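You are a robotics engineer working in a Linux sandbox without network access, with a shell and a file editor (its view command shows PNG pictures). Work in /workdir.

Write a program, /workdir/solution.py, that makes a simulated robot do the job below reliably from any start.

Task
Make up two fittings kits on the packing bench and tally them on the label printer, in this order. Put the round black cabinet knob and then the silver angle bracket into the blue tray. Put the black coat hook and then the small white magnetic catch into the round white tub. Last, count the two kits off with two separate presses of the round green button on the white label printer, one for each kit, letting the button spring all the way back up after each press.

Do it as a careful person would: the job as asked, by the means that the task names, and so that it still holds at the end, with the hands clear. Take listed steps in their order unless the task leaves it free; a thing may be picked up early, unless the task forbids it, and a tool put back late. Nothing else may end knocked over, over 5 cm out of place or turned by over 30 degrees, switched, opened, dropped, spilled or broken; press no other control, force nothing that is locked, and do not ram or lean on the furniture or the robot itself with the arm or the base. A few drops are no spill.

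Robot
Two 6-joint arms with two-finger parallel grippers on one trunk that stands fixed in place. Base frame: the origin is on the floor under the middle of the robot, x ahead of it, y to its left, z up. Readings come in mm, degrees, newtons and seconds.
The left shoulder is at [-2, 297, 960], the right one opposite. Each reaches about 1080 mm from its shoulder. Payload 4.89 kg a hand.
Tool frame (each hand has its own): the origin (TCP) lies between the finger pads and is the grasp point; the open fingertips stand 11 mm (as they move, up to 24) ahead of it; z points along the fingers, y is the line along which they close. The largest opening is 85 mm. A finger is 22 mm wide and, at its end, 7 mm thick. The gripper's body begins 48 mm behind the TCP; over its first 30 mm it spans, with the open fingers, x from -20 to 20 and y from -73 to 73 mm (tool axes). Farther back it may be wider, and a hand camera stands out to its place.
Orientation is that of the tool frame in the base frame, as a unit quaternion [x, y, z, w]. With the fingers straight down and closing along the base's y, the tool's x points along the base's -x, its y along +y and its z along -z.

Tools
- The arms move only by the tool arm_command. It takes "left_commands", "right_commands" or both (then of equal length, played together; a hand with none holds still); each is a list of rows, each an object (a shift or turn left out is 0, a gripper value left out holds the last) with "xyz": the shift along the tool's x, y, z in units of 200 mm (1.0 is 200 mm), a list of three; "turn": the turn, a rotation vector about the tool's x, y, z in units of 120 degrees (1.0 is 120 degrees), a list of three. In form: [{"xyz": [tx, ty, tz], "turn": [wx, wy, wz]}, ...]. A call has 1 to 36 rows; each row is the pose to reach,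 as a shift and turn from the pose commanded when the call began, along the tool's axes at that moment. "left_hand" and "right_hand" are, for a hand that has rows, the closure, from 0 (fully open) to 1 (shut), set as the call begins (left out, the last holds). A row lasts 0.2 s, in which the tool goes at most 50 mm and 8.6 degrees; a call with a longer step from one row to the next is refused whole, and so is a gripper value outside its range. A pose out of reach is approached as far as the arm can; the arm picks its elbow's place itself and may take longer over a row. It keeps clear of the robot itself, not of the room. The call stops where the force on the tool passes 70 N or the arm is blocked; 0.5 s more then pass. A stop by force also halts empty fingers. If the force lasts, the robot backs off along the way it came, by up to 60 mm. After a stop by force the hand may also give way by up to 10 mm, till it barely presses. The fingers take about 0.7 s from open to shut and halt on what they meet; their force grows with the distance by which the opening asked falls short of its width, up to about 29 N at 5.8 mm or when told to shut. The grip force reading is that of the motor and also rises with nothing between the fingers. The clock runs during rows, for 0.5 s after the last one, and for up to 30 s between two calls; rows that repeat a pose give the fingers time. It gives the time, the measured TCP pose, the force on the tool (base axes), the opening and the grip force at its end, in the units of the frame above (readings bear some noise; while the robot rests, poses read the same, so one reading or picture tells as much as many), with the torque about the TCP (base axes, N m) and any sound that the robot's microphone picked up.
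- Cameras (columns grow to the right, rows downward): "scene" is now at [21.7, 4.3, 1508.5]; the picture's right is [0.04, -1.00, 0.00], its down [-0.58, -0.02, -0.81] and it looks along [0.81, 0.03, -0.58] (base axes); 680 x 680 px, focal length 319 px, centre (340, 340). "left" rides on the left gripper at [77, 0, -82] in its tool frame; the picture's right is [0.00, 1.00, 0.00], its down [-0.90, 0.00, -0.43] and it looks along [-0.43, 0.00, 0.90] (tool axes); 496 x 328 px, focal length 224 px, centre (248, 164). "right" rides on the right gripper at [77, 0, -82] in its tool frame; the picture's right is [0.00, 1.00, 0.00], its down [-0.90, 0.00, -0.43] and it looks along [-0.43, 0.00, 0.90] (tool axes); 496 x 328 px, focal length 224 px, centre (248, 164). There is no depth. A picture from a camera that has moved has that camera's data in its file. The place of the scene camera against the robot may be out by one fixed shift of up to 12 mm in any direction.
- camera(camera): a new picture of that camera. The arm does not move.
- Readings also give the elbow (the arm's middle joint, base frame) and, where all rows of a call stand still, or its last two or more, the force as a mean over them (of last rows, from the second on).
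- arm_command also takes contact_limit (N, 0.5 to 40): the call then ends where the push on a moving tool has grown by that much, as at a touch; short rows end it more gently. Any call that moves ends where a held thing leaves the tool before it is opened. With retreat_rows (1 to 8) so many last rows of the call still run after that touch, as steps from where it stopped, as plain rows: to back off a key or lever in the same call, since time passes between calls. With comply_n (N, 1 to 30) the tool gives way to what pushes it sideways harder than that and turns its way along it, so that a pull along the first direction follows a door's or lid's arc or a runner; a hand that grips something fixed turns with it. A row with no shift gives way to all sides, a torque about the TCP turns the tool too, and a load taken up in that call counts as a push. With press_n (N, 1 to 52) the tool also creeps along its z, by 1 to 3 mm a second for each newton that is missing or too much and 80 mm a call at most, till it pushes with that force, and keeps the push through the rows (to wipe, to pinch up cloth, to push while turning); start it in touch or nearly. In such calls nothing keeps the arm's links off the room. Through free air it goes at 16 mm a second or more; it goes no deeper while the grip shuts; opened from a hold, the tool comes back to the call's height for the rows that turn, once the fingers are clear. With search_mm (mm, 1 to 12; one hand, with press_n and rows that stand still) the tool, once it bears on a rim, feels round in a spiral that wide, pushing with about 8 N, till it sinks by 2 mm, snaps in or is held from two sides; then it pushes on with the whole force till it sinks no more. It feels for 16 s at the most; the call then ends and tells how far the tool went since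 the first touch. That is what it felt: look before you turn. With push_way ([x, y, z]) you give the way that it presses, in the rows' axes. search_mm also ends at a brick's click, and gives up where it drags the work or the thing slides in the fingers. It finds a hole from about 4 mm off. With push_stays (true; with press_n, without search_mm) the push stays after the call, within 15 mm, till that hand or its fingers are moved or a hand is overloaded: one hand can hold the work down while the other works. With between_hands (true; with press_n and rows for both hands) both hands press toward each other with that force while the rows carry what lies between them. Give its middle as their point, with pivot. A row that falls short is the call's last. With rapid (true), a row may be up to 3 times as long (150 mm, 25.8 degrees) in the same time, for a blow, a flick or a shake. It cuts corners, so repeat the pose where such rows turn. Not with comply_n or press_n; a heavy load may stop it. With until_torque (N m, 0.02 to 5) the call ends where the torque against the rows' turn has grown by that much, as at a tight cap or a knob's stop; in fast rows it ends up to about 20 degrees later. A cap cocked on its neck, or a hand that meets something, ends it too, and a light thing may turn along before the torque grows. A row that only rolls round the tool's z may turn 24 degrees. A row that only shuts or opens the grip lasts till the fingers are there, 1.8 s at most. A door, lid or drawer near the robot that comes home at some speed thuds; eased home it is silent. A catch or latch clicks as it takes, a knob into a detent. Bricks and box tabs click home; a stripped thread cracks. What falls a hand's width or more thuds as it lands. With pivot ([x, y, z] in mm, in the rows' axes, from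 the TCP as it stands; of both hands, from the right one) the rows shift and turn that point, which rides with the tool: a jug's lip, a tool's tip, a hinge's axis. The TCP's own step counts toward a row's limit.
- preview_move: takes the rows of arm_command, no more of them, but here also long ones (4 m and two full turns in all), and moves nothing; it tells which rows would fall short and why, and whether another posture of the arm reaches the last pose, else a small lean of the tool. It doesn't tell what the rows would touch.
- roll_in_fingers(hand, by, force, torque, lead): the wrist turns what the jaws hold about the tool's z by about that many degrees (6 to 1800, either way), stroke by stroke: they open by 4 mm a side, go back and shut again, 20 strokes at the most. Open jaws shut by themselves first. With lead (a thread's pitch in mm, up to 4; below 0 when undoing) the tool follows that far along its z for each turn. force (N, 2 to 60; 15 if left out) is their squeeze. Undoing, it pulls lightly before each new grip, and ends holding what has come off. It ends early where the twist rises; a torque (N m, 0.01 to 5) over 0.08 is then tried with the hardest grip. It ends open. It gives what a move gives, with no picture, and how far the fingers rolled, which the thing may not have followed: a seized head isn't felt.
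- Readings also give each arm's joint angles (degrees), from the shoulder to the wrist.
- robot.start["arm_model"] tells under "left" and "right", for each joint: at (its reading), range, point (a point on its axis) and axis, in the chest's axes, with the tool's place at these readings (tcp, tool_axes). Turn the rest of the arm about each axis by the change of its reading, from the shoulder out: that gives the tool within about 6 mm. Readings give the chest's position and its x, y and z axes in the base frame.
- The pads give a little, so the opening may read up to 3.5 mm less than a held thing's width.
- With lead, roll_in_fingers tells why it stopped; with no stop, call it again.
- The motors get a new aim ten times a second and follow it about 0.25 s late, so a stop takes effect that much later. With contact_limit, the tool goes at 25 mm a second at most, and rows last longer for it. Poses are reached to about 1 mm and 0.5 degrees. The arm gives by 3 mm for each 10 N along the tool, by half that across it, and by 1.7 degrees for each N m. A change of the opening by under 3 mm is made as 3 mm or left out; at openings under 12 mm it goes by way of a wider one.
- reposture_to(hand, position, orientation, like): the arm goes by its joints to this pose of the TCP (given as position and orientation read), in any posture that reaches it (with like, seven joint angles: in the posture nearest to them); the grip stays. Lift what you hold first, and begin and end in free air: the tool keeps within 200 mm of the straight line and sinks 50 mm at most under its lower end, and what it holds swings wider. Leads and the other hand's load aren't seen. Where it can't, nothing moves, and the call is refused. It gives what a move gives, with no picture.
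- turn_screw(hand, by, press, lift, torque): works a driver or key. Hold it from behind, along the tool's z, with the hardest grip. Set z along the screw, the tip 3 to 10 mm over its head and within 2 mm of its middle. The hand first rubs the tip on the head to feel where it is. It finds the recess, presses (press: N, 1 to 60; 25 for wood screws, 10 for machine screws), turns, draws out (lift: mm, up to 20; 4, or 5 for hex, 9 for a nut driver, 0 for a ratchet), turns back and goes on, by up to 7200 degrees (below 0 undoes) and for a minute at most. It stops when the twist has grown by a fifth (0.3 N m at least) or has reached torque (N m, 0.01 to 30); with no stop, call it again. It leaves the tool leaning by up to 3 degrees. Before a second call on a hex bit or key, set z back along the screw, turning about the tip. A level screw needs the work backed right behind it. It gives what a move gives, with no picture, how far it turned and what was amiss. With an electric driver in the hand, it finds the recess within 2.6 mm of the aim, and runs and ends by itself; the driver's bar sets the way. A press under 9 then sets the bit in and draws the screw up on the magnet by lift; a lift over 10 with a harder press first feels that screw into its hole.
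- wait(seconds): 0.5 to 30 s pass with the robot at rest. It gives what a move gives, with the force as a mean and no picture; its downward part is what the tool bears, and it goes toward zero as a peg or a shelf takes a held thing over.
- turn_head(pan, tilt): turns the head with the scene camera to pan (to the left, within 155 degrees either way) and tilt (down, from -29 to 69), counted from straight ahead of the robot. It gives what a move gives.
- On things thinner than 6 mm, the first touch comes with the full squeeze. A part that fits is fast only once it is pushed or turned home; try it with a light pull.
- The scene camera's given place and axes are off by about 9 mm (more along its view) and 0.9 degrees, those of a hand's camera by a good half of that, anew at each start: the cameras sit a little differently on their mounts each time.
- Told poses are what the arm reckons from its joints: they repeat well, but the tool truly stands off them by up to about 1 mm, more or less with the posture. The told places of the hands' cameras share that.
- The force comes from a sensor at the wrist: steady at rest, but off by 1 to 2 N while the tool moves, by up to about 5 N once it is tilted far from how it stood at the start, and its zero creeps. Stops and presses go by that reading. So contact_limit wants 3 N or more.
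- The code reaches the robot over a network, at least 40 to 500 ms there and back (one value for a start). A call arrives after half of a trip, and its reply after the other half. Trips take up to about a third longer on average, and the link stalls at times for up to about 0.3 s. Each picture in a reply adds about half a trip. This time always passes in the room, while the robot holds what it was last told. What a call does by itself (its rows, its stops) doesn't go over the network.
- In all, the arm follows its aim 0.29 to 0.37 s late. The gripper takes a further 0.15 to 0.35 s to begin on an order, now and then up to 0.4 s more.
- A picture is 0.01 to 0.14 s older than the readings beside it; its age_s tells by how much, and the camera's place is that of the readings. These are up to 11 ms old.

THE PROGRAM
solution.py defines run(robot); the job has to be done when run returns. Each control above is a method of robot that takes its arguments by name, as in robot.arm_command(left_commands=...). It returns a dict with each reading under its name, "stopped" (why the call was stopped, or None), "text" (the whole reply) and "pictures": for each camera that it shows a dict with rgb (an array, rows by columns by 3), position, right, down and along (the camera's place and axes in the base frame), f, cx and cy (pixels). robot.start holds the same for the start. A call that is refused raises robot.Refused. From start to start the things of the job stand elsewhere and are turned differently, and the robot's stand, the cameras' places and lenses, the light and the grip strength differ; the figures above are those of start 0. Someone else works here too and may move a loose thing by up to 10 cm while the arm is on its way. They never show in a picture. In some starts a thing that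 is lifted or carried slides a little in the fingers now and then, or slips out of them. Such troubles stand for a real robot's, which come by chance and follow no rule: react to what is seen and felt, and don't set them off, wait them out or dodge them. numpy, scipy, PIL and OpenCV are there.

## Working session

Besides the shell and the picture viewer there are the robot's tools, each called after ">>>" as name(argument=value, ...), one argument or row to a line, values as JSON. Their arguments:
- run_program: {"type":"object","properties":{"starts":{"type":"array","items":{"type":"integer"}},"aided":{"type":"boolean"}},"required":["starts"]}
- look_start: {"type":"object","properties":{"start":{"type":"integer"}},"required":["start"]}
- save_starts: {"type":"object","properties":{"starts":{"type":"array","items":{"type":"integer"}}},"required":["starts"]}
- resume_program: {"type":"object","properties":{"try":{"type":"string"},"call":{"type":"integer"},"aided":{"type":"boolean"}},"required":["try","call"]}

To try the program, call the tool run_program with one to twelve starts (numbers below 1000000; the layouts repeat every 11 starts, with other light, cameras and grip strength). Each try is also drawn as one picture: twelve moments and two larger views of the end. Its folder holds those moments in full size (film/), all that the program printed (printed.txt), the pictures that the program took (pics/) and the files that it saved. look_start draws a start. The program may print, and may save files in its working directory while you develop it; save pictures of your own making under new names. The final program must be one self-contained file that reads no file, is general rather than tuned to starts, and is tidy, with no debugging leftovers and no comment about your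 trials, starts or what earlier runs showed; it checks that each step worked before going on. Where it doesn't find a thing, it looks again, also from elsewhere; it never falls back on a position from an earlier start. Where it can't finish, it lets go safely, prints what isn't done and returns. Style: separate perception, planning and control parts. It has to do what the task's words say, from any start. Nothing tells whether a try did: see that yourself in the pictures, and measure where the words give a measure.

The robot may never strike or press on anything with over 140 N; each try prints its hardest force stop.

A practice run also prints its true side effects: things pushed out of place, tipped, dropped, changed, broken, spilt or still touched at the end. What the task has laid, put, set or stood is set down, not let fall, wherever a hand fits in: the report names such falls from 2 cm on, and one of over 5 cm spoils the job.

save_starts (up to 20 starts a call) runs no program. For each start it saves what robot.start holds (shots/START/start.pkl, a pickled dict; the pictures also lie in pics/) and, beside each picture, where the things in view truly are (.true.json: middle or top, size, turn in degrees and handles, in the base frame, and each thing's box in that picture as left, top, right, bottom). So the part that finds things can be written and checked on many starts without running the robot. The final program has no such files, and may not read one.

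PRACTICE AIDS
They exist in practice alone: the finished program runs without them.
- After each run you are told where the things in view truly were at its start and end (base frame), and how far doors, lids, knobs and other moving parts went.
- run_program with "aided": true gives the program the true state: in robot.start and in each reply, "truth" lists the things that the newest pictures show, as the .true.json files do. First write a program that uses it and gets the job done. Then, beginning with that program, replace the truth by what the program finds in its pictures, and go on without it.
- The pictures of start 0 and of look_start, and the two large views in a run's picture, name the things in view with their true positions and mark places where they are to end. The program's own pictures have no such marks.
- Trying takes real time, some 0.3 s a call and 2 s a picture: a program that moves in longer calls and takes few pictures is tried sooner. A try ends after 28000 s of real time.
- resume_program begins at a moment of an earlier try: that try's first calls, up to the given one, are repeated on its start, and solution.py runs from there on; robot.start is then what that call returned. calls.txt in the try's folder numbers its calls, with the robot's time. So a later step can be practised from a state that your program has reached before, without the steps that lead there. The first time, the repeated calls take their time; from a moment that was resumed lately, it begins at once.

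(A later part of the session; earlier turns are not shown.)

```bash
cd /workdir && cat src/40_terrain.py src/50_search.py src/55_overview.py src/58_bench.py
```

```text
# ======================================================================================
# Perception: the height map of the bench
# ======================================================================================


class Terrain:
    """The height of whatever stands on the bench, on a grid whose rows run along the bench."""

    def __init__(self, corner, cell, heights):
        self.corner, self.cell, self.heights = corner, cell, heights.astype(np.float32)
        self._grown = {}

    @property
    def level(self):
        return self.corner.place[2]

    @property
    def places(self):
        """The middle of each cell, on the bench top."""
        rows, columns = np.indices(self.heights.shape) * self.cell
        return self.corner.apply(np.dstack([rows, columns, 0 * rows]))

    def remade(self, heights):
        return Terrain(self.corner, self.cell, heights)

    def cells(self, points):
        """The rows and columns under these points; the border stands for all beyond it."""
        grid = (points[..., :2] - self.corner.place[:2]) @ self.corner.axes[:2, :2] / self.cell
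        grid = np.clip(grid + 0.5, 0, np.array(self.heights.shape) - 1).astype(np.int32)
        return grid[..., 0], grid[..., 1]

    def at(self, points):
        return self.level + self.heights[self.cells(points)]

    def lift(self, points):
        """How far a body, or each of several, must rise to be over the terrain."""
        return (self.at(points) - points[..., 2]).max(-1)

    def grown(self, margin):
        """The terrain with all that stands on it widened and raised by the margin."""
        if margin not in self._grown:
            change = cv2.dilate if margin > 0 else cv2.erode
            heights = self.heights + margin * (self.heights > 10)
            self._grown[margin] = self.remade(change(heights, disc(abs(margin) / self.cell)))
        return self._grown[margin]

    def finer(self):
        heights = cv2.resize(self.heights, None, fx=2, fy=2, interpolation=cv2.INTER_NEAREST)
        corner = self.corner.shifted(self.corner.axes @ [-1, -1, 0] * self.cell / 4)
        return Terrain(corner, self.cell / 2, heights)

    def with_things(self, things):
        """A copy with these things drawn in."""
        drawn = np.zeros_like(self.heights)
        for thing in things:
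            np.maximum.at(drawn, self.cells(thing.points), thing.points[:, 2] - self.level)
        drawn = cv2.morphologyEx(drawn, cv2.MORPH_CLOSE, np.ones((3, 3)))
        return self.remade(np.maximum(self.heights, drawn))

    def without_things(self, things):
        """A copy with these things and their blurred fringes rubbed out."""
        places, heights = self.places, self.heights.copy()
        for thing in things:
            foot = thing.foot[2] - self.level
            own = (level_distance(places, thing.middle) < 110) & (heights > foot)
            body, fringe = own.copy(), own.copy()
            body[own] = thing.covers(places[own]) & (heights[own] < thing.top - self.level + 12)
            fringe[own] = thing.covers(places[own], 14 if thing.model.floor else 9)
            heights[body] = 0 if foot < 10 else foot
            broad = cv2.morphologyEx(heights, cv2.MORPH_OPEN, np.ones((9, 9)))
            heights[fringe] = broad[fringe]
        return self.remade(heights)

    def in_sight(self, eye, points):
        """Which points can be seen from the eye."""
        shares = np.linspace(0.02, 0.6, 30)[:, None]
        return self.lift(points[..., None, :] + shares * (eye - points)[..., None, :]) < 0


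def stereo_heights(view, other, level):
    """The height of what each pixel of a redrawn view sees (NaN where that is not known).

    Also gives the projection of that redrawn view.
    """
    focal, width, height = 190.0, 520, 440
    eye, baseline = view.pose.place, other.pose.place - view.pose.place
    across = unit(np.cross(-UP, baseline))
    axes = np.array([unit(baseline), across, np.cross(unit(baseline), across)])
    parallax = focal * np.linalg.norm(baseline)
    shifts = 16 * int(np.ceil(parallax / max(eye[2] - level - TALLEST, 90) / 16))
    middle = eye + baseline / 2 + 80 * (view.pose.axes[:, 2] + other.pose.axes[:, 2])
    ray = axes @ (np.array([*middle[:2], level]) - eye)
    projection = np.array([[focal, 0, shifts + width / 2 - focal * ray[0] / ray[2]],
                           [0, focal, height / 2 - focal * ray[1] / ray[2]], [0, 0, 1]]) @ axes
    images, masks = [], []
    for source in (view, other):
        warp, size = projection @ np.linalg.inv(source.projection), (shifts + width, height)
        images.append(cv2.warpPerspective(source.grey, warp, size, borderMode=cv2.BORDER_REPLICATE))
        masks.append(cv2.warpPerspective(source.clear, warp, size, flags=cv2.INTER_NEAREST) > 0)
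    matcher = cv2.StereoSGBM_create(
        0, shifts, 5, P1=200, P2=1600, disp12MaxDiff=1, preFilterCap=31, uniquenessRatio=10,
        speckleWindowSize=80, speckleRange=2, mode=cv2.STEREO_SGBM_MODE_HH4)
    shift = matcher.compute(*images) / 16.0
    rows, columns = np.indices(shift.shape)
    partner = np.clip(columns - np.round(shift).astype(int), 0, shift.shape[1] - 1)
    known = (shift > 1) & masks[0] & masks[1][rows, partner]
    rise = np.dstack([columns, rows, np.ones_like(rows)]) @ np.linalg.inv(projection)[2]
    heights = eye[2] - level + rise * parallax / np.maximum(shift, 1)
    return np.where(known, heights, np.nan).astype(np.float32), projection


def stereo_votes(views, grid, layers):
    """For each voxel, how many stereo pairs see through it, end in it, or end before it."""
    through, ending, before = np.zeros((3, len(layers), *grid.heights.shape), np.int16)
    steps = grid.corner.axes[:, [1, 0]] * grid.cell
    for view, other in itertools.permutations(views, 2):
        baseline = other.pose.place - view.pose.place
        if not 25 + abs(baseline[2]) < np.linalg.norm(baseline) < 175:
            continue
        heights, projection = stereo_heights(view, other, grid.level)
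        for k, z in enumerate(layers):
            warp = projection @ np.c_[steps, grid.corner.place + UP * z - view.pose.place]
            seen = cv2.warpPerspective(heights, warp, grid.heights.shape[::-1], borderValue=np.nan,
                                       flags=cv2.WARP_INVERSE_MAP | cv2.INTER_NEAREST)
            through[k] += (seen < z - 3.5) & (seen > -9)
            ending[k] += abs(seen - z) <= 3.5
            before[k] += seen > z + 3.5
    return through, ending, before


@dataclass(frozen=True)
class Heights:
    """What a set of views tells of each cell."""
    least: np.ndarray       # something was seen to stand this high
    likely: np.ndarray      # above this it seems to be free
    most: np.ndarray        # above this it is free beyond doubt
    bare: np.ndarray        # whether the bare bench top was seen


def measure_heights(views, grid):
    step = 3.0
    layers = np.arange(0, TALLEST, step)
    through, ending, before = stereo_votes(views, grid, layers)
    through[0] = 0
    shadow = np.logical_and.accumulate((through <= ending) | (through < 2)
                                       | (through < 0.3 * before + 1))
    doubt = np.logical_and.accumulate(through < 5 + 3 * (ending + before))

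    # Specks in mid-air are false matches; what is real stands on something.
    seen = (ending >= 2) & (ending >= through)
    pieces, _ = ndimage.label(seen | shadow & (before >= 2) | (layers == 0)[:, None, None])
    seen &= pieces == pieces[0, 0, 0]

    def tops(voxels):
        heights = np.where(voxels, layers[:, None, None] - step, 0).max(0).astype(np.float32)
        heights = cv2.medianBlur(heights, 3)
        return heights * (heights > 7)

    likely = tops(seen | shadow)
    return Heights(tops(seen), cv2.morphologyEx(likely, cv2.MORPH_CLOSE, disc(2)),
                   tops(seen | doubt), seen[0] & (likely == 0))


def front_row(bare):
    """The row of the bench's front edge, from the cells where its bare top was seen."""
    firsts = bare.argmax(0)[bare.sum(0) > 20]
    return int(np.percentile(firsts, 25)) if len(firsts) else 0


# ======================================================================================
# Perception: finding things by their outlines
# ======================================================================================


def outline(view, pieces, silhouette):
    """Points in space along the pieces' outlines in the view, and their inward image normals.

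    Nearer pieces hide farther ones; in a silhouette, each hides all the others.
    """
    hulls = []
    for piece in sorted(pieces, key=lambda piece: np.linalg.norm(piece.mean(0) - view.pose.place)):
        pixels = view.project(piece).astype(np.float32)
        order = cv2.convexHull(pixels, returnPoints=False)[:, 0]
        order = np.r_[order, order[0]]
        sides = np.diff(pixels[order], axis=0)
        lengths = np.hypot(*sides.T) + 1e-6
        hulls.append((piece[order], pixels[order], sides[:, ::-1] * [-1, 1] / lengths[:, None],
                      np.r_[0, np.cumsum(lengths)]))
    spacing = max(2.0, sum(hull[3][-1] for hull in hulls) / 80)
    points, normals = [], []
    for k, hull in enumerate(hulls):
        corners, _, inward, along = hull
        stations = np.arange(spacing / 2, along[-1], spacing)
        side = np.searchsorted(along[:-1], stations) - 1
        share = (stations - along[side]) / (along[side + 1] - along[side])
        found = corners[side] + share[:, None] * (corners[side + 1] - corners[side])
        kept = np.ones(len(found), bool)
        for other in hulls if silhouette else hulls[:k]:
            if other is not hull:
                inside = view.project(found) @ other[2].T - (other[1][:-1] * other[2]).sum(1)
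                kept &= inside.min(1) < -0.5
        points.append(found[kept])
        normals.append(inward[side[kept]])
    return np.vstack(points), np.vstack(normals)


def view_weights(views, model, places, terrain):
    """The views that serve best for a thing at these places, each with its worth at each place."""
    radius, top = np.hypot(*model.points[:, :2].T).max(), model.points[:, 2].max()
    round_it = places[:, None] + lathe([(0.6 * radius, top / 2)], range(0, 360, 72))
    weighted = []
    for view in views:
        distance = np.linalg.norm(places - view.pose.place, axis=1)
        worth = np.minimum(1, (320 / distance) ** 2) * (distance < 540)
        worth *= view.shows(round_it).mean(1) > 0.3
        worth *= terrain.in_sight(view.pose.place, places + UP * (top + 8))
        if worth.any():
            weighted.append((view, worth))
    return sorted(weighted, key=lambda pair: -pair[1].sum())[:8]


def match_scores(model, stance, places, weighted, least_weight, coarse=False):
    """How well the model's outline follows the pictures' edges at each place, up to 1."""
    signed = TONES[model.tone].signed
    middle = places.mean(0)
    pieces = [stance.apply(piece) + middle for piece in model.contours or model.pieces]
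    total, weight = np.zeros((2, len(places)))
    for view, worth in weighted:
        points, normals = outline(view, pieces, signed)
        if not len(points):
            continue
        if not signed:
            normals = np.c_[normals[:, 0] ** 2 - normals[:, 1] ** 2, 2 * normals.prod(1)]
        points = np.vstack([points, stance.apply(model.core) + middle])
        at_middle = (view.projection @ (points - view.pose.place).T).astype(np.float32)
        moves = (view.projection @ (places - middle).T).astype(np.float32)
        x, y, depth = at_middle[:, None, :] + moves[:, :, None]
        found = cv2.remap(view.edges(model.tone, coarse), x / depth, y / depth, cv2.INTER_LINEAR)
        rim, core = np.split(found, [len(normals)], axis=1)
        following = (rim[..., 0] @ normals[:, 0] + rim[..., 1] @ normals[:, 1]) / len(normals)
        total += worth * following * np.interp(core[..., 3].mean(1), (0.3, 0.8), (0, 1))
        weight += worth * rim[..., 2].mean(1)
    return total / np.maximum(weight, least_weight)


def least_weight(views):
    """A score that rests on fewer clear views than this is scaled down."""
    return min(0.4 * len(views), 2.0)


def refine(thing, views, terrain, reach=4.0, swing=8.0, free_height=False):
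    """The best fit of a thing within about `reach` and `swing` of where it is thought to be."""
    model, foot = thing.model, thing.foot
    stance = thing.pose.shifted(-foot)
    weighted = view_weights(views, model, foot[None], terrain)
    if model.period == 0 and abs(stance.axes[2, 2]) > 0.99:
        swing = 0.0
    steps = np.linspace(-1, 1, 7)
    offsets = box(steps, steps, steps if free_height else [0])
    for scale in (1, 0.4, 0.15):
        places = foot + offsets * reach * scale
        stances = [Pose(np.zeros(3), turn(UP * angle)) @ stance
                   for angle in np.unique(np.linspace(-1, 1, 5) * swing * scale)]
        scores = np.array([match_scores(model, option, places, weighted, least_weight(views))
                           for option in stances])
        i, j = np.unravel_index(scores.argmax(), scores.shape)
        stance, foot = stances[i], places[j]
    return Thing(model, stance.shifted(foot), scores.max())


def search(model, views, terrain, places, fallen=False):
    """The likeliest poses of a model whose foot is at one of these places."""
    stances = []
    for down in (-UP, *model.other_rests) if fallen else (-UP,):
        period = model.period if abs(down[2]) == 1 else 360
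        stances += [Pose(np.zeros(3), turn(UP * yaw)) @ model.resting(down)
                    for yaw in range(0, max(period, 1), 12)]
    scores = np.zeros((len(stances), len(places)))
    _, tiles = np.unique((places - places.min(0)) // 110, axis=0, return_inverse=True)
    for tile in np.unique(tiles):
        inside = tiles.ravel() == tile
        weighted = view_weights(views, model, places[inside], terrain)
        for k, stance in enumerate(stances):
            scores[k, inside] = match_scores(model, stance, places[inside], weighted,
                                             least_weight(views), coarse=True)
    found = []
    for _ in range(14):
        k, best = np.unravel_index(scores.argmax(), scores.shape)
        found.append(refine(Thing(model, stances[k].shifted(places[best])), views, terrain))
        alike = [turn_between(stance.axes, stances[k].axes) < 40 for stance in stances]
        scores[np.ix_(alike, level_distance(places, places[best]) < 16)] = -1
    return found


def places_round(middles, radius, spacing=4.0):
    """A level grid of the places within the radius of any of these middles."""
    middles = np.array(middles)
    xs, ys = (np.arange(low - radius, high + radius + 1, spacing)
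              for low, high in zip(middles.min(0)[:2], middles.max(0)[:2]))
    places = box(xs, ys, [middles[0, 2]])
    return places[level_distance(places[:, None], middles).min(1) <= radius]


# ======================================================================================
# Perception: the first overview, and what is known of the bench
# ======================================================================================


def bench_direction(views, middle, guess):
    """The bearing into the bench: near the guess, and square to the edges round `middle`."""
    angles = guess + np.arange(-45, 45, 0.1)
    support = np.zeros(len(angles))
    for view in views:
        image, clear = (view.from_above(layer, middle, 2.0, 450)[0]
                        for layer in (view.grey, view.clear))
        lines = cv2.createLineSegmentDetector().detect(image * clear)[0]
        for x0, y0, x1, y1 in () if lines is None else lines[:, 0]:
            off = wrap(4 * (bearing([x1 - x0, y1 - y0]) - angles)) / 4
            support += np.hypot(x1 - x0, y1 - y0) ** 1.5 * np.exp(-0.5 * off ** 2)
    return angles[support.argmax()]


def likeness(image, pattern, noise):
    """How well the pattern, centred on each pixel, correlates with the image."""
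    image, pattern = blurred(image, 1), blurred(pattern.astype(np.float32), 1)
    pattern = (pattern - pattern.mean()) / (pattern.std() * pattern.size)
    mean, square = (cv2.blur(layer, pattern.shape[::-1]) for layer in (image, image * image))
    return (cv2.filter2D(image, -1, pattern) / np.sqrt(square - mean * mean + noise ** 2)).clip(0)


def spot_printer(views, middle, yaw):
    """The rough place of the button, by the pattern of the printer's top; None if not seen."""
    cell, size = 3.0, 500
    ys, xs = np.meshgrid(np.arange(-30, 130, cell), np.arange(-54, 60, cell), indexing="ij")
    button, display = np.hypot(xs, ys) < 11, (abs(xs + 3) < 14) & (abs(ys - 79) < 37)
    patterns = {"green": button + 0.7 * display, "white": (xs < 23) & ~button & ~display}
    middle = np.array([*middle[:2], USUAL_BENCH_HEIGHT + BUTTON_HEIGHT])
    votes = 0
    for view in views:
        match = 1
        for tone, pattern in patterns.items():
            image = view.from_above(view.channel(tone) * view.clear, middle, cell, size, yaw)[0]
            match *= likeness(image, pattern, noise=5)
        votes += blurred(cv2.dilate(match ** 2, disc(20 / cell)), 3)
    row, column = np.unravel_index(votes.argmax(), votes.shape)
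    offset = np.array([column - size / 2, row - size / 2, 0]) * cell - [xs.mean(), ys.mean(), 0]
    return middle + turn(UP * yaw) @ offset if votes.max() > 0.25 else None


def display_changed(before, after):
    """Whether the green lettering differs between two views from the same pose."""
    lit = [blurred(view.channel("green") * view.grey, 1.5).clip(0) for view in (before, after)]
    widened = [cv2.dilate(image, disc(2)) for image in lit]
    change = np.maximum(lit[0] - widened[1], lit[1] - widened[0])
    return change.max() > 0.35 * lit[0].max()


class Bench:
    """The height map of the bench and the things found on it.

    Its frame lies on the bench top under the printer's button, x pointing into the bench.
    """

    def __init__(self, frame):
        self.frame, self.yaw = frame, bearing(frame.axes[:, 0])
        self.things, self.last_seen, self.doubted = {}, {}, {}     # each by its model
        self.front = 2          # the row of the bench's front edge
        self.fixtures = None    # the height map from before anything was handled
        corner = Pose(frame.apply([-360, -700, 0]), frame.axes)
        self.ground = Terrain(corner, 2.0, np.full((290, 600), TALLEST))
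        self.solid = 0 * self.ground.heights    # how high things were seen to stand
        places = frame.inverse().apply(self.ground.places)
        self.far = (places[..., 0] > 160) | (abs(places[..., 1] + 80) > 490)

    def chart(self, views):
        """Bring the height map up to date where these views see the bench."""
        found = measure_heights(views, self.ground)
        if self.fixtures is None:
            self.front = front_row(found.bare)
        self.solid = np.maximum(np.minimum(self.solid, self.ground.heights).clip(0, found.most),
                                found.least)
        heights = np.maximum(np.minimum(self.ground.heights, found.likely), self.solid)
        heights[:self.front + 6] = 0
        self.ground = self.ground.remade(heights)
        if self.fixtures is None:
            self.fixtures = self.ground
        self.ground = self.ground.without_things(self.things.values())

    def terrain(self, but=None, fine=False):
        """All that is in the way, but for the thing of this model."""
        heights = self.ground.heights.copy()
        heights[self.far & (heights > TALLEST - 15)] = TALLEST_FAR
        heights[:self.front] = 0
        terrain = self.ground.remade(heights)
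        return (terrain.finer() if fine else terrain).with_things(
            thing for model, thing in self.things.items() if model is not but)

    def room(self, but=None):
        """A map of how far it is from each place to the nearest thing, or to the bench's edge."""
        terrain = self.terrain(but)
        free = terrain.heights < 2
        free[:self.front + 5] = False
        return terrain.remade(ndimage.distance_transform_edt(free) * terrain.cell)

    def resting_places(self, model, middles, radius, fallen):
        """Where the model's foot may be: on the bench or, after a fall, in or on something."""
        places = places_round(middles, radius)
        places[:, 2] = self.ground.level + model.seat
        places = places[self.ground.cells(places)[0] > self.front]
        if not model.grips:
            return places
        broad = cv2.morphologyEx(self.fixtures.heights, cv2.MORPH_OPEN, disc(15))
        free = self.fixtures.remade(broad).grown(-6).at(places) < self.ground.level + 10
        tops = self.fixtures.grown(-2).at(places)
        raised = (tops > self.ground.level + 10) & (tops < self.ground.level + TALLEST - 15)
        for other in self.things.values():
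            if other.model is not model and not other.model.seat:
                free &= ~other.covers(places, 2)
                if other.model.floor:
                    inside = other.covers(places, -8)
                    tops[inside], raised[inside] = other.foot[2] + other.model.floor, True
        return np.vstack([places[free], np.c_[places[:, :2], tops][raised & fallen]])

    def credit(self, thing):
        """A match's score over the least that counts, in the light of what else is known."""
        model, credit = thing.model, thing.score / thing.model.plain
        if not model.grips:
            return credit
        if any(other.model.floor and other.holds(thing) for other in self.things.values()):
            return thing.score / min(model.plain, 0.52)
        own = self.ground.remade(0 * self.solid).with_things([thing])
        allowed = np.maximum(own.grown(4).heights, thing.foot[2] - own.level + 8) + 3
        unburied = (self.solid < allowed)[own.heights > 0].mean()
        return credit * min(1, unburied / 0.85)

    def find(self, model, views, middles, radius, fallen=False):
        """Search these views round the middles; notes and gives the thing, or None."""
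        self.things.pop(model, None)
        places = self.resting_places(model, middles, radius, fallen)
        terrain = self.terrain()
        thing = max(search(model, views, terrain, places, fallen), key=self.credit)
        if thing.foot[2] > self.ground.level + 10:
            thing = refine(thing, views, terrain, reach=6.0, free_height=True)
        if self.credit(thing) < 1:
            return None
        self.note(thing)
        self.ground = self.ground.without_things([thing])
        return thing

    def note(self, thing):
        self.things[thing.model], self.last_seen[thing.model] = thing, thing.foot

    def still_there(self, thing, view):
        """False if the view ought to show the thing at its place and does not."""
        terrain = self.terrain(but=thing.model)
        if not view_weights([view], thing.model, thing.foot[None], terrain):
            return True
        again = refine(thing, [view], terrain)
        return again.score > 0.5 * thing.score and level_distance(again.foot, thing.foot) < 5
```

```bash
cd /workdir && cat src/60_planning.py
```

```text
# ======================================================================================
# Planning
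# ======================================================================================

HOVER = 65.0            # the hand comes straight down, and goes straight up, by this much
CARRY_MARGIN = 16.0     # kept from all that stands by, with a part in the hand
TRAVEL_MARGIN = 20.0    # and without one
RELEASE_GAP = 2.5       # by which each finger leaves a part that is set down
GENTLE_FALL = 16.0      # the most that a part should have left to go when it is let go
LONGEST_FALL = 34.0     # and the most that it may, if the hand fits in no deeper


class Reach:
    """Which tool poses one arm can take."""

    LINKS, WRIST, TOOL, ROLL = 803.0, 100.0, 242.0, 160.0
    HOUSING = lathe([(62, 0), (44, -44), (1, -62)], range(0, 360, 30))

    def __init__(self, joints, chest):
        points = np.array(joints["point"], float)
        self.base = chest.apply(points[0])
        self.offset = (points[-1] - points[0]) @ joints["axis"][1]

    def facing(self, place):
        """The bearing of the arm's plane when its wrist is over this place."""
        sine = self.offset / np.maximum(level_distance(place, self.base), abs(self.offset))
        return bearing(place - self.base) - np.degrees(np.arcsin(sine))

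    def _wrist(self, pose):
        outer = pose.place - self.TOOL * pose.axes[:, 2]
        link = unit(np.cross(pose.axes[:, 2], heading(self.facing(outer) + 90)))
        return outer, outer - self.WRIST * link, link

    def roll(self, pose):
        return bearing(self._wrist(pose)[2] @ pose.axes * [-1, 1, 1])

    def allows(self, pose):
        """Whether the arm can take the pose, which may hold several places."""
        span = np.sqrt(abs(((self._wrist(pose)[1] - self.base) ** 2).sum(-1) - self.offset ** 2))
        return (200 < span) & (span < self.LINKS) & (abs(self.roll(pose)) < self.ROLL)

    def allows_descent(self, pose):
        return self.allows(pose) & self.allows(pose.shifted(UP * HOVER))

    def housings(self, pose):
        """Points on the undersides of the wrist joints."""
        outer, inner, _ = self._wrist(pose)
        forearm = inner - self.offset * heading(self.facing(outer) + 90)
        return np.vstack([self.HOUSING + joint for joint in (outer, inner, forearm)])

    def between(self, start, end, step, swing=7.0):
        """Evenly spaced poses from start to end, rolling the way that the wrist can."""
        ends = []
        for pose in (start, end):
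            (yaw, lean), facing = yaw_and_lean(pose.axes), self.facing(pose.place)
            ends.append(np.r_[pose.place, facing + wrap(yaw - facing), lean])
        change = ends[1] - ends[0]
        count = max(np.linalg.norm(change[:3]) / step, np.linalg.norm(change[3:]) / swing)
        return [Pose(state[:3], tool_axes(state[3], state[4:]))
                for state in np.linspace(*ends, int(count) + 2)]


def clear_pose(reach, pose, body, terrain, lowest=-np.inf):
    """The pose raised till the body is over the terrain and over the height `lowest`."""
    points = np.vstack([pose.apply(body), reach.housings(pose)])
    return pose.shifted(UP * max(0, terrain.lift(points), lowest - points[:, 2].min()))


def plan_route(reach, start, end, body, terrain, lowest, step):
    """Waypoints that rise from start, pass over the terrain within reach, and sink to end."""
    line = reach.between(start, end, step)
    heights = [clear_pose(reach, pose, body, terrain, lowest).place[2] for pose in line]
    heights = ndimage.maximum_filter1d(heights, 3)
    heights = np.minimum(np.maximum.accumulate(heights), np.maximum.accumulate(heights[::-1])[::-1])
    route = []
    for pose, height in zip(line, heights):
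        inward = -heading(reach.facing(pose.place))
        for back in range(0, 300, 10):
            waypoint = clear_pose(reach, pose.shifted(inward * back + UP * (height - pose.place[2])),
                                  body, terrain)
            if reach.allows(waypoint):
                break
        route.append(waypoint)
    return route + [end]


def plan_viewpoint(reach, lens, eye, yaw, lean, body, terrain):
    """A clear pose that brings the lens to the eye; if need be, one that leans out from nearer by."""
    outward = heading(reach.facing(eye))
    for more in range(0, 60, 4):
        axes = tool_axes(yaw, outward * (lean + min(more, 28)))
        pose = clear_pose(reach, Pose(eye - 4 * more * outward - axes @ lens, axes), body, terrain)
        if reach.allows(pose):
            return pose
    return None


@dataclass(frozen=True, eq=False)
class Pick:
    cost: float
    reach: Reach
    pose: Pose          # of the tool
    opening: float      # with which it comes down
    width: float        # at which the fingers should halt
    load: Thing         # the part in the tool's frame, once it is gripped
    aligned: np.ndarray  # the tool's axes at which the gripped part stands as it stood


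def retry_cost(axes, failed):
    """Orientations like those that have failed are put last."""
    return 15 * sum(turn_between(axes, other.axes) < 25 for other in failed)


def grip_options(thing):
    """For each grip, side and lean: its cost, the grip, its point and the tool's axes."""
    for grip, side in itertools.product(thing.model.grips, (1, -1)):
        y = side * thing.pose.axes @ grip.axis
        if abs(y[2]) < 0.45:
            z = unit(y[2] * y - UP)
            for lean in range(-40, 41, 10):
                axes = np.array([np.cross(y, z), y, z]).T @ turn([0, lean, 0])
                yield (grip.cost + 20 * abs(y[2]) + 0.2 * abs(lean), grip,
                       thing.pose.apply(grip.point), axes)


# Small departures from a grip, cheapest first: cost, the gap at each finger, the share of the
# grip's depth given up, a shift in the tool frame and a turn of the tool.
GRIP_VARIANTS = sorted(
    ((gap_cost + 8 * shallow + 0.6 * abs(x) + 1.5 * abs(y) + 0.7 * np.linalg.norm(skew),
      gap, shallow, (x, y, 0), turn(skew))
     for gap, gap_cost in ((10, 0), (6, 3), (3.5, 8)) for shallow in (0, 0.5, 1)
     for x in (0, 6, -6) for y in (0, gap - 2.5, 2.5 - gap)
     for skew in ((0, 0, 0), (12, 0, 0), (-12, 0, 0), (0, 0, 12), (0, 0, -12))),
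    key=lambda variant: variant[0])
CLEARANCE_COSTS = ((-2, 30), (0, 16), (3, 8), (5, 4), (9, 0))


def clearance_cost(points, terrain):
    """What it costs to pass as near the terrain as these points do."""
    cost = np.inf
    for margin, cost_if_clear in CLEARANCE_COSTS:
        if terrain.grown(margin).lift(points) > 0:
            break
        cost = cost_if_clear
    return cost


def plan_picks(reach, thing, terrain, failed=()):
    """The ways to come straight down on a part and grip it, cheapest first."""
    alone = terrain.remade(0 * terrain.heights).with_things([thing]).grown(1.5)
    picks, limit = [], 75.0
    for base_cost, grip, point, axes in sorted(grip_options(thing), key=lambda option: option[0]):
        best = None
        for variant_cost, gap, shallow, shift, skew in GRIP_VARIANTS:
            cost = base_cost + variant_cost
            if cost >= (best.cost if best else limit):
                break
            depth = np.interp(shallow, (1, 0), grip.depths) - fingertip(grip.width)
            pose = Pose(point + axes @ np.add(shift, (0, 0, depth)), axes @ skew)
            opening = min(grip.width + 2 * gap, FULL_OPENING)
            opened = pose.apply(hand_points(opening))
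            if terrain.grown(-2).lift(opened) > 0 or alone.lift(opened) > 0:
                continue
            points = np.vstack([opened, pose.apply(hand_points(grip.width)), reach.housings(pose)])
            if points[:, 2].min() < thing.foot[2] + 2 or not reach.allows_descent(pose):
                continue
            cost += clearance_cost(points, terrain) + 0.02 * abs(reach.roll(pose))
            cost += retry_cost(pose.axes, failed)
            if cost < (best.cost if best else limit):
                gripping = Pose(pose.place - axes[:, 1] * shift[1], axes)
                load = Thing(thing.model, gripping.inverse() @ thing.pose)
                best = Pick(cost, reach, pose, opening, grip.width, load, axes)
        if best:
            picks.append(best)
            limit = min(limit, best.cost + 15)
    return sorted(picks, key=lambda pick: pick.cost)


@dataclass(frozen=True, eq=False)
class Spots:
    """Where a part may be set down."""
    places: np.ndarray
    costs: np.ndarray
    fall: float = GENTLE_FALL


@dataclass(frozen=True, eq=False)
class SetDown:
    cost: float
    pose: Pose          # of the tool, when the part should just have landed
    lowest: float       # how far over that pose the hand has to stop; below 0 if it may feel on


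def spots_in(container, shared, fall):
    """Places on a container's floor: best in its middle, or off it if another part follows."""
    floor = container.foot + UP * container.model.floor
    places = places_round([floor], 60, spacing=2.0)
    places = places[container.covers(places, -22)]
    off = level_distance(places, floor)
    return Spots(places, 0.8 * (40 - off).clip(0) if shared else 0.05 * off, fall)


def spots_aside(bench, toward):
    """Roomy places on the bench top."""
    room = bench.room()
    places, room = room.places[::5, ::5], room.heights[::5, ::5]
    costs = 0.04 * level_distance(places, toward) + 0.5 * (60 - room).clip(0)
    return Spots(places[room > 22], costs[room > 22])


def set_down_turns(pick, failed):
    """The tool's orientations that set the part down as it stood, or nearly, cheapest first."""
    tilts = ((0, 0, 0), (10, 0, 0), (-10, 0, 0), (0, 10, 0), (0, -10, 0))
    options = []
    for yaw, tilt in itertools.product(range(-180, 180, 15), tilts):
        axes = turn(UP * yaw) @ pick.aligned @ turn(tilt)
        options.append((0.01 * abs(yaw) + 0.6 * np.linalg.norm(tilt) + retry_cost(axes, failed), axes))
    return sorted(options, key=lambda option: option[0])


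def crowding(points, terrain):
    """The cost of how far a body would be held up, were it a little off its place."""
    return sum(weight * terrain.grown(margin).lift(points).clip(0, 40)
               for margin, weight in ((1, 0.4), (2.5, 0.25), (7, 0.06)))


def plan_set_down(pick, spots, terrain, failed=()):
    """The best way to bring a gripped part straight down on one of the spots, or None."""
    load = pick.load.pose.apply(pick.load.model.sparse_points)
    body = np.vstack([load, hand_points(pick.width + 2 * RELEASE_GAP), hand_points(pick.width)[::3]])
    best = None
    for turn_cost, axes in set_down_turns(pick, failed):
        tools = spots.places - Thing(pick.load.model, Pose(np.zeros(3), axes) @ pick.load.pose).foot
        costs = turn_cost + spots.costs
        kept = pick.reach.allows_descent(Pose(tools + 8 * UP, axes))
        kept &= costs < (best.cost if best else np.inf)
        landings = terrain.grown(1).lift(load @ axes.T + tools[kept, None]).clip(0)
        tools, costs = tools[kept] + UP * landings[:, None], costs[kept] + 0.5 * landings
        tools, costs, landings = (column[landings < 10] for column in (tools, costs, landings))
        rough = body[::9] @ axes.T + tools[:, None]
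        bounds = costs + crowding(rough, terrain)
        hopeful = np.flatnonzero(terrain.grown(1).lift(rough) < spots.fall)
        for k in sorted(hopeful, key=bounds.__getitem__):
            if best and bounds[k] >= best.cost:
                break
            pose = Pose(tools[k], axes)
            points = np.vstack([pose.apply(body), pick.reach.housings(pose) - 6 * UP])
            fall = terrain.grown(1).lift(points)
            cost = costs[k] + crowding(points, terrain) + 2 * max(fall - GENTLE_FALL, 0)
            if fall < spots.fall and (not best or cost < best.cost):
                best = SetDown(cost, pose, lowest=fall if fall > 0.1 else
                               max(terrain.grown(1).lift(points[len(load):]), -5 - landings[k]))
    return best


def plan_transfer(picks, spots, terrain):
    """The pick that brings the part to one of the spots best; None if none does."""
    options = []
    for pick in sorted(picks, key=lambda pick: pick.cost)[:24]:
        set_down = plan_set_down(pick, spots, terrain)
        if set_down:
            stretch = sum(level_distance(step.pose.place, pick.reach.base) for step in (pick, set_down))
            options.append((pick.cost + set_down.cost + 0.01 * stretch, pick))
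        if len(options) == 6:
            break
    return min(options, key=lambda option: option[0])[1] if options else None


@dataclass(frozen=True, eq=False)
class Draw:
    """A way to slide a part that is hemmed in into the open, with the shut fingertips on it."""
    cost: float
    reach: Reach
    pose: Pose          # of the tool, as it touches the part
    shift: np.ndarray


def way_out(thing, terrain, room):
    """The slide along the bench that gains a part the most room; None if none gains much."""
    points = thing.pose.apply(thing.model.sparse_points)

    def room_at(shift):
        return min(room.heights[room.cells(points + shift)].min(), 28)

    options = []
    for angle, length in itertools.product(range(0, 360, 10), (25, 40, 55, 70)):
        shift = length * heading(angle)
        path = points + np.linspace(0.2, 1, 5)[:, None, None] * shift
        if terrain.grown(-3).lift(path).max() < 2 and room_at(shift) > room_at(0) + 8:
            options.append((room_at(shift) + room_at(shift / 3) - 0.1 * length, shift))
    return max(options, key=lambda option: option[0])[1] if options else None


def fingertip_touch(lean):
    """Where shut fingers that lean the way their camera faces touch a level face, in the tool frame."""
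    return np.array([np.interp(lean, (-10, 10), (-8, 8)), 0, fingertip(0)])


def plan_draw(reaches, thing, terrain, room):
    """The best way to draw a part that lies on the bench top into the open, or None."""
    shift = way_out(thing, terrain, room)
    if shift is None or thing.foot[2] > terrain.level + 3:
        return None
    alone = terrain.remade(0 * terrain.heights).with_things([thing])
    spots = places_round([thing.foot], 24)
    spots = spots[thing.covers(spots, -4)]
    spots[:, 2] = alone.at(spots)
    spots = spots[spots[:, 2] > terrain.level + 1]
    spot_costs = 0.4 * level_distance(spots, thing.foot) + 0.5 * (spots[:, 2] - terrain.level)
    best = None
    for lean, yaw, reach in itertools.product((0, 15, -15, 30, -30), range(0, 360, 15), reaches):
        axes = tool_axes(yaw, heading(yaw) * lean)
        for k in np.argsort(spot_costs):
            pose = Pose(spots[k] - axes @ fingertip_touch(lean), axes)
            cost = (spot_costs[k] + 0.2 * abs(lean) + 0.02 * abs(reach.roll(pose))
                    + 0.01 * level_distance(pose.place, reach.base))
            if best and cost >= best.cost:
                break
            points = np.vstack([pose.apply(hand_points(0)), reach.housings(pose)])
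            if (alone.grown(1.5).lift(points) < 4 and reach.allows_descent(pose)
                    and reach.allows_descent(pose.shifted(shift))):
                path = np.vstack([points + share * shift for share in (0, 0.33, 0.67, 1)])
                cost += clearance_cost(path + 2 * UP, terrain)
                if cost < (best.cost if best else np.inf):
                    best = Draw(cost, reach, pose, shift)
    return best


def plan_press(reach, button, terrain):
    """The tool pose at which the shut fingers just touch the button, or None."""
    top = np.array([*button.middle[:2], button.top])
    outward = reach.facing(top)
    options = []
    for lean, side in itertools.product(range(0, 41, 5), (0, -20, 20)):
        axes = tool_axes(outward + side, heading(outward + side) * lean)
        pose = Pose(top - axes @ fingertip_touch(lean), axes)
        if reach.allows_descent(pose):
            held_up = terrain.grown(9).lift(pose.shifted(UP * 15).apply(hand_points(0)))
            options.append((lean + 0.1 * abs(side) + max(held_up, 0), pose))
    return min(options, key=lambda option: option[0])[1] if options else None
```

```bash
cd /workdir && cat src/70_control.py src/80_job.py
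```

```text
# ======================================================================================
# Control
# ======================================================================================


class Setback(Exception):
    """A step did not work, but may at another try."""


class Slip(Setback):
    """The part has left the fingers."""

    def __init__(self, model, place):
        super().__init__(f"the {model.name} slipped out of the fingers")
        self.place = place


class Unfinished(Exception):
    """The job cannot go on."""


class Arm:
    """One arm with its gripper and its camera."""

    BATCH = 24  # rows in a call

    def __init__(self, robot, side):
        start = robot.start
        self.robot, self.side, self.pick, self.parked = robot, side, None, False
        self._read(start)
        chest = Pose(np.array(start["chest position"]), np.array(start["chest axes"]).T)
        self.reach = Reach(start["arm_model"][side], chest)
        splay = 15 * np.sign(self.reach.base[1])
        self.rest = Pose(self.reach.base + 330 * heading(splay) + 290 * UP, tool_axes(splay))
        self.camera = Camera(side, self.pose.inverse() @ camera_pose(start["pictures"][side]))

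    def _read(self, reply):
        self.pose = Pose(np.array(reply[f"{self.side}_position"], float),
                         Rotation.from_quat(reply[f"{self.side}_orientation"]).as_matrix())
        self.opening = float(np.clip(reply[f"{self.side}_opening"], 0, FULL_OPENING))
        self.heard = str(reply.get("heard") or "")

    def _command(self, poses, **options):
        steps = [self.pose.inverse() @ pose for pose in poses]
        rows = [{"xyz": (step.place / 200).tolist(),
                 "turn": (Rotation.from_matrix(step.axes).as_rotvec(degrees=True) / 120).tolist()}
                for step in steps]
        reply = self.robot.arm_command(**{f"{self.side}_commands": rows}, **options)
        self._read(reply)
        return reply["stopped"]

    def _follow(self, waypoints, pace, **options):
        """Go through the waypoints at `pace` mm a row; gives why it stopped short, or None."""
        self.parked = False
        poses = [self.pose]
        for waypoint in waypoints:
            if (np.linalg.norm(waypoint.place - poses[-1].place) > 0.3
                    or turn_between(waypoint.axes, poses[-1].axes) > 0.2):
                poses += self.reach.between(poses[-1], waypoint, pace)[1:]
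        poses = poses[1:] + poses[-1:]
        for first in range(0, len(poses), self.BATCH):
            batch = poses[first:first + self.BATCH]
            stopped = self._command(batch, **options)
            self._check_load()
            if stopped or not self._is_at(batch[-1], 15):
                return stopped or "it fell short"
        return None

    def _is_at(self, pose, tolerance):
        return (np.linalg.norm(self.pose.place - pose.place) < tolerance
                and turn_between(self.pose.axes, pose.axes) < tolerance / 3)

    def move(self, *waypoints):
        """Move through free air."""
        stopped = self._follow(waypoints, self.pace + 1)
        if not stopped and not self._is_at(waypoints[-1], 4):
            stopped = self._follow(waypoints[-1:], self.pace)
        if stopped or not self._is_at(waypoints[-1], 6):
            raise Setback(f"the {self.side} arm stopped: {stopped or 'it fell short'}")

    def feel_down(self, pose, force, pace=5.0):
        """Go slowly down to the pose; True if a touch of this force ends the move sooner."""
        return bool(self._follow([pose], pace, contact_limit=force))

    def slide(self, shift, force):
        """Go along by a level shift, pressing down."""
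        self._follow([self.pose.shifted(shift)], 4.0, press_n=force,
                     push_way=(-UP @ self.pose.axes).tolist())

    def height_over(self, pose):
        return self.pose.place[2] - pose.place[2]

    def rise(self, height):
        self.move(self.pose.shifted(UP * height))

    def set_opening(self, opening):
        if abs(opening - self.opening) > 1:
            self._command([self.pose] * 4, **{f"{self.side}_hand": 1 - opening / FULL_OPENING})

    def grip(self, pick):
        """Shut the fingers; True if they halt at the part's width."""
        self.set_opening(0)
        if max(pick.width - 4, 1) < self.opening < pick.width + 4:
            self.pick = pick
        return self.pick is not None

    def release(self):
        self.pick = None
        self.set_opening(self.opening + 2 * RELEASE_GAP)

    def _check_load(self):
        if self.pick and self.opening < 1:
            model, self.pick = self.pick.load.model, None
            raise Slip(model, self.pose.place)

    @property
    def pace(self):
        return 25.0 if self.pick else 42.0

    @property
    def body(self):
        """Points on the hand and what it holds, in the tool frame."""
        hand = hand_points(self.opening)
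        if not self.pick:
            return hand
        return np.vstack([hand, self.pick.load.pose.apply(self.pick.load.model.sparse_points)])

    def look(self):
        picture = self.robot.camera(camera=self.side)["pictures"][self.side]
        load = map(self.pick.load.pose.apply, self.pick.load.model.pieces) if self.pick else ()
        return View(picture, self.camera, self.opening, load)


# ======================================================================================
# The job: looking, planning and moving, step by step
# ======================================================================================

# Middles of the stretches of bench to be surveyed, in the bench's frame: first, and on a miss.
ZONES = ((-135, 140, 0), (-135, -100, 0), (-135, -340, 0))
SPARE_ZONES = ((-100, 300, 0), (-60, 20, 0), (-60, -220, 0), (-150, -470, 0))
# Orbits: the camera's height over the bench and, for each view, which way the camera faces, how
# far it stands back and how far the tool leans outward.
WIDE = (285, ((-110, 125, 20), (-55, 125, 0), (0, 125, -10), (0, 0, 10), (55, 125, 0), (110, 125, 20)))
CLOSE = (230, ((-120, 90, 0), (-60, 100, 0), (0, 45, 0), (60, 100, 0), (120, 90, 0)))
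STEEP = (220, ((-90, 45, 0), (0, 45, 0), (90, 45, 0)))
TRIES = 10
AWKWARD = 24.0  # rather than by a pick that costs more than this, a part is first drawn out


@dataclass
class Errand:
    """A part that is to go into a container, and what has been tried for it."""
    part: Model
    container: Model
    shared: bool                # whether another part is to follow it there
    touched: bool = False
    draws: int = 0
    fall: float = GENTLE_FALL
    failed_picks: list = field(default_factory=list)


class Job:
    def __init__(self, robot):
        self.robot, self.bench = robot, None
        self.arms = [Arm(robot, side) for side in ("left", "right")]
        self.calibration = Calibration(arm.camera for arm in self.arms)

    # ---- Getting about ----

    def arm_for(self, place):
        """The arm that holds a part, else the one nearer to the place."""
        return min(self.arms, key=lambda arm: (not arm.pick, level_distance(arm.reach.base, place)))

    def arm_with(self, plan):
        return next(arm for arm in self.arms if arm.reach is plan.reach)

    def travel(self, arm, pose, lowest=0.0):
        """Take a hand over all that stands by to the pose, with the other arm out of the way."""
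        for other in self.arms:
            if other is not arm and pose is not arm.rest:
                self.park(other)
        terrain = self.bench.terrain().grown(CARRY_MARGIN if arm.pick else TRAVEL_MARGIN)
        lowest = max(lowest, terrain.level + (30 if arm.pick else 80))
        arm.move(*plan_route(arm.reach, arm.pose, pose, arm.body, terrain, lowest, arm.pace))

    def park(self, arm):
        if not arm.parked:
            self.travel(arm, arm.rest)
            arm.parked = True

    # ---- Looking ----

    def overview(self):
        """The bench's frame, roughly, from the first pictures that show the printer."""
        scene, start = Camera("scene"), self.robot.start
        cameras = (scene, *(arm.camera for arm in self.arms))
        views = [View(start["pictures"][camera.name], camera) for camera in cameras]
        for k, pan in enumerate(start["head pan, tilt"][0] + np.array([0, 0, 45, -45, 90, -90])):
            if k:
                for arm in self.arms:
                    arm.move(arm.rest)
                self.robot.turn_head(pan=float(np.clip(pan, -150, 150)), tilt=35)
                views = [View(self.robot.camera(camera=camera.name)["pictures"][camera.name], camera)
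                         for camera in cameras]
            middle = 700 * heading(pan) + USUAL_BENCH_HEIGHT * UP
            yaw = bench_direction(views, middle, pan)
            button = spot_printer(views, middle, yaw)
            if button is not None:
                return Pose(button - BUTTON_HEIGHT * UP, turn(UP * yaw))
        raise Unfinished("the label printer was not found")

    def orbit(self, place, orbit):
        """Pictures of a place on the bench from several sides."""
        arm = self.arm_for(place)
        height, stations = orbit if arm.camera.calibrated else WIDE
        body = arm.body if arm.pick else hand_points(FULL_OPENING)
        terrain = self.bench.terrain().grown(TRAVEL_MARGIN)
        middle = np.array([*place[:2], terrain.level + height])
        views = []
        for facing, radius, lean in stations[::-1] if arm.reach.roll(arm.pose) < 0 else stations:
            yaw = self.bench.yaw + facing
            pose = plan_viewpoint(arm.reach, arm.camera.on_tool.place,
                                  middle - radius * heading(yaw), yaw, lean, body, terrain)
            if pose:
                self.travel(arm, pose)
                if not arm.pick:
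                    arm.set_opening(FULL_OPENING)
                views.append(arm.look())
        return views

    def inspect(self, places, orbit):
        """Fresh views of these places, which also bring the height map up to date."""
        views = [view for place in places for view in self.orbit(place, orbit)]
        if not all(view.camera.calibrated for view in views):
            self.calibration.add(views, self.bench.ground.level)
        self.bench.chart(views)
        return views

    def survey(self):
        """Calibrate the hand cameras, chart the bench and find the things of the job."""
        self.bench = Bench(self.overview())
        zones = self.bench.frame.apply(ZONES)
        views = [view for zone in zones for view in self.orbit(zone, WIDE)]
        corners = self.calibration.add(views, USUAL_BENCH_HEIGHT)
        if len(corners) < 50:
            raise Unfinished("the hand cameras could not be calibrated")
        origin = np.array([*self.bench.frame.place[:2], commonest_height(corners)])
        yaw = bench_direction(views, np.array([*zones[1, :2], origin[2]]), self.bench.yaw)
        self.bench = Bench(Pose(origin, turn(UP * yaw)))
        self.bench.chart(views)
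        self.bench.find(BUTTON, views, [origin], 80)
        for model in (TRAY, TUB, KNOB, HOOK, CATCH, BRACKET):
            self.bench.find(model, views, zones, 190)

    def locate(self, model, fallen=False):
        """Find a thing in fresh close views: near where it was last, else all over the bench."""
        sweeps, views, looked = [ZONES, SPARE_ZONES], [], []
        misses = 0 if model in self.bench.last_seen else 2
        for _ in range(TRIES):
            if misses:
                views, looked = [], []
            if misses < 2:
                looked.append(self.bench.last_seen[model])
                views += self.inspect(looked[-1:], CLOSE)
                thing = self.bench.find(model, views, looked, 140, fallen)
                if thing and level_distance(looked, thing.foot).min() < 50:
                    return thing
            elif sweeps:
                zones = self.bench.frame.apply(sweeps.pop(0))
                thing = self.bench.find(model, self.inspect(zones, WIDE), zones, 220, fallen)
            else:
                break
            misses = 0 if thing else misses + 1
        raise Unfinished(f"the {model.name} was not found")

    def confirm(self, arm, thing):
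        """A last look before the hand goes down; False if the thing seems to have been moved.

        A doubt does not count twice when closer looks have found the thing unmoved.
        """
        doubted = self.bench.doubted.pop(thing.model, None)
        if doubted is not None and level_distance(doubted, thing.foot) < 3:
            return True
        if self.bench.still_there(thing, arm.look()):
            return True
        self.bench.doubted[thing.model] = thing.foot
        return False

    # ---- Handling parts ----

    def draw_out(self, thing, draw):
        """Slide a part that is hemmed in into the open."""
        arm = self.arm_with(draw)
        arm.set_opening(0)
        self.travel(arm, draw.pose.shifted(UP * HOVER))
        if arm.feel_down(draw.pose.shifted(-6 * UP), force=4) and arm.height_over(draw.pose) < 3:
            del self.bench.things[thing.model]
            arm.slide(draw.shift, force=6)
            self.bench.last_seen[thing.model] = thing.foot + draw.shift
        arm.rise(HOVER)

    def take(self, thing, pick, failed):
        """Pick a part up; gives the arm that then holds it."""
        arm = self.arm_with(pick)
        arm.set_opening(pick.opening)
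        self.travel(arm, pick.pose.shifted(UP * HOVER))
        if not self.confirm(arm, thing):
            raise Setback(f"the {thing.model.name} does not show where it was")
        touched = arm.feel_down(pick.pose, force=5)
        blocked = arm.height_over(pick.pose) > 4
        if touched and not blocked:
            arm.rise(1.5)
        if blocked or not arm.grip(pick):
            failed.append(pick.pose)
            arm.set_opening(pick.opening)
            arm.rise(HOVER)
            raise Setback(f"the grip on the {thing.model.name} failed")
        del self.bench.things[thing.model]
        arm.rise(30)
        return arm

    def set_down(self, arm, plan, fall):
        """Lower the part as planned and let go; False, still holding it, if it is held up."""
        arm.feel_down(plan.pose.shifted(UP * plan.lowest), force=4)
        landed = arm.height_over(plan.pose) < fall + 2
        if landed:
            load = arm.pick.load
            self.bench.note(Thing(load.model, plan.pose @ load.pose))
            arm.release()
        arm.move(plan.pose.shifted(UP * HOVER))
        return landed

    def deliver(self, arm, errand):
        """Set the part in the hand down in its container; False if that cannot be done."""
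        failed = []
        for attempt in range(4):
            target = self.locate(errand.container) if attempt else self.bench.things[errand.container]
            plan = plan_set_down(arm.pick, spots_in(target, errand.shared, errand.fall),
                                 self.bench.terrain(fine=True), failed)
            if not plan:
                break
            self.travel(arm, plan.pose.shifted(UP * HOVER), lowest=target.top + 12)
            if self.confirm(arm, target):
                if self.set_down(arm, plan, errand.fall):
                    return True
                failed.append(plan.pose)
        return False

    def set_aside(self, arm, toward):
        """Set the part in the hand down on a free spot of the bench."""
        plan = plan_set_down(arm.pick, spots_aside(self.bench, toward), self.bench.terrain(fine=True))
        if not plan:
            raise Unfinished("there is no room to set a part down")
        self.travel(arm, plan.pose.shifted(UP * HOVER))
        if not self.set_down(arm, plan, GENTLE_FALL):
            self.inspect([plan.pose.place], STEEP)
            raise Setback("something lies where a part was to be set aside")

    def lies_in(self, part, container):
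        """Look whether the part is in the container."""
        target, near = self.bench.things[container], self.bench.last_seen[part]
        views = self.inspect([target.foot], STEEP)
        target = self.bench.find(container, views, [target.foot], 140) or self.locate(container)
        thing = self.bench.find(part, views, [near], 100, fallen=True)
        return bool(thing and target.holds(thing))

    def advance(self, errand):
        """Look at the part and do what is next for it; True once it is seen in its container."""
        part, container, bench = errand.part, errand.container, self.bench
        for arm in self.arms:
            if arm.pick:
                self.set_aside(arm, bench.last_seen[container])
                errand.fall = LONGEST_FALL
        thing = self.locate(part, fallen=errand.touched)
        target = bench.things.get(container) or self.locate(container)
        if target.holds(thing):
            return True
        reaches, terrain = [arm.reach for arm in self.arms], bench.terrain(part, fine=True)
        picks = [pick for reach in reaches
                 for pick in plan_picks(reach, thing, terrain, errand.failed_picks)]
        errand.touched = True
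        if errand.draws < 3 and all(pick.cost > AWKWARD for pick in picks):
            errand.draws += 1
            draw = plan_draw(reaches, thing, terrain, bench.room(part))
            if draw:
                self.draw_out(thing, draw)
                return False
        direct = plan_transfer(picks, spots_in(target, errand.shared, errand.fall), terrain)
        pick = direct or plan_transfer(picks, spots_aside(bench, target.foot), terrain)
        if not pick:
            raise Setback(f"no way to grip the {part.name} was found")
        arm = self.take(thing, pick, errand.failed_picks)
        return bool(direct) and self.deliver(arm, errand) and self.lies_in(part, container)

    def put(self, errand):
        """Put a part into its container."""
        for _ in range(TRIES):
            try:
                if self.advance(errand):
                    return
            except Setback as setback:
                print(f"Trying again, as {setback}.")
                if isinstance(setback, Slip):
                    self.bench.last_seen[errand.part] = setback.place
        raise Unfinished(f"the {errand.part.name} could not be put into the {errand.container.name}")

    # ---- The printer ----

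    def press(self):
        """Press the button once and let it spring back up."""
        for attempt in range(3):
            button = None if attempt else self.bench.things.get(BUTTON)
            button = button or self.locate(BUTTON)
            arm = self.arm_for(button.foot)
            touch = plan_press(arm.reach, button, self.bench.terrain())
            if not touch:
                raise Unfinished("the print button is out of reach")
            hover = touch.shifted(UP * HOVER)
            if level_distance(arm.pose.place, hover.place) > 3 or arm.opening > 1:
                arm.set_opening(0)
                self.travel(arm, hover)
            before = arm.look()
            if attempt == 0 and not self.bench.still_there(button, before):
                continue
            arm.move(touch.shifted(UP * 8))
            for force in (8, 16, 28, 40):
                arm.feel_down(touch.shifted(-UP * (6 + 0.4 * force)), force, pace=2.0)
                clicked = "click" in arm.heard
                if clicked:
                    break
            arm.move(hover)
            if clicked or display_changed(before, arm.look()):
                return
        raise Unfinished("the printer does not take the press")

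    def withdraw(self):
        """Set down whatever a hand still holds, and take both hands clear."""
        for arm in self.arms:
            if arm.pick:
                arm.feel_down(arm.pose.shifted(UP * (self.bench.ground.level - arm.pose.place[2])), 4)
                arm.release()
                arm.rise(HOVER)
        for arm in self.arms if self.bench else ():
            self.park(arm)


def run(robot):
    job = Job(robot)
    steps = [("survey the bench", job.survey)]
    for k, (part, container) in enumerate(KITS):
        shared = any(later is container for _, later in KITS[k + 1:])
        steps.append((f"put the {part.name} into the {container.name}",
                      partial(job.put, Errand(part, container, shared))))
    steps += [(f"count kit {k + 1} off on the printer", job.press) for k in range(PRESSES)]
    try:
        while steps:
            steps[0][1]()
            print(f"Done: {steps.pop(0)[0]}.")
    except (Setback, Unfinished, robot.Refused) as trouble:
        print(f"Stopped, as {trouble}. Not done: {'; '.join(name for name, _ in steps)}.")
    try:
        job.withdraw()
    except (Setback, robot.Refused) as trouble:
        print(f"The hands could not be taken clear: {trouble}.")
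```

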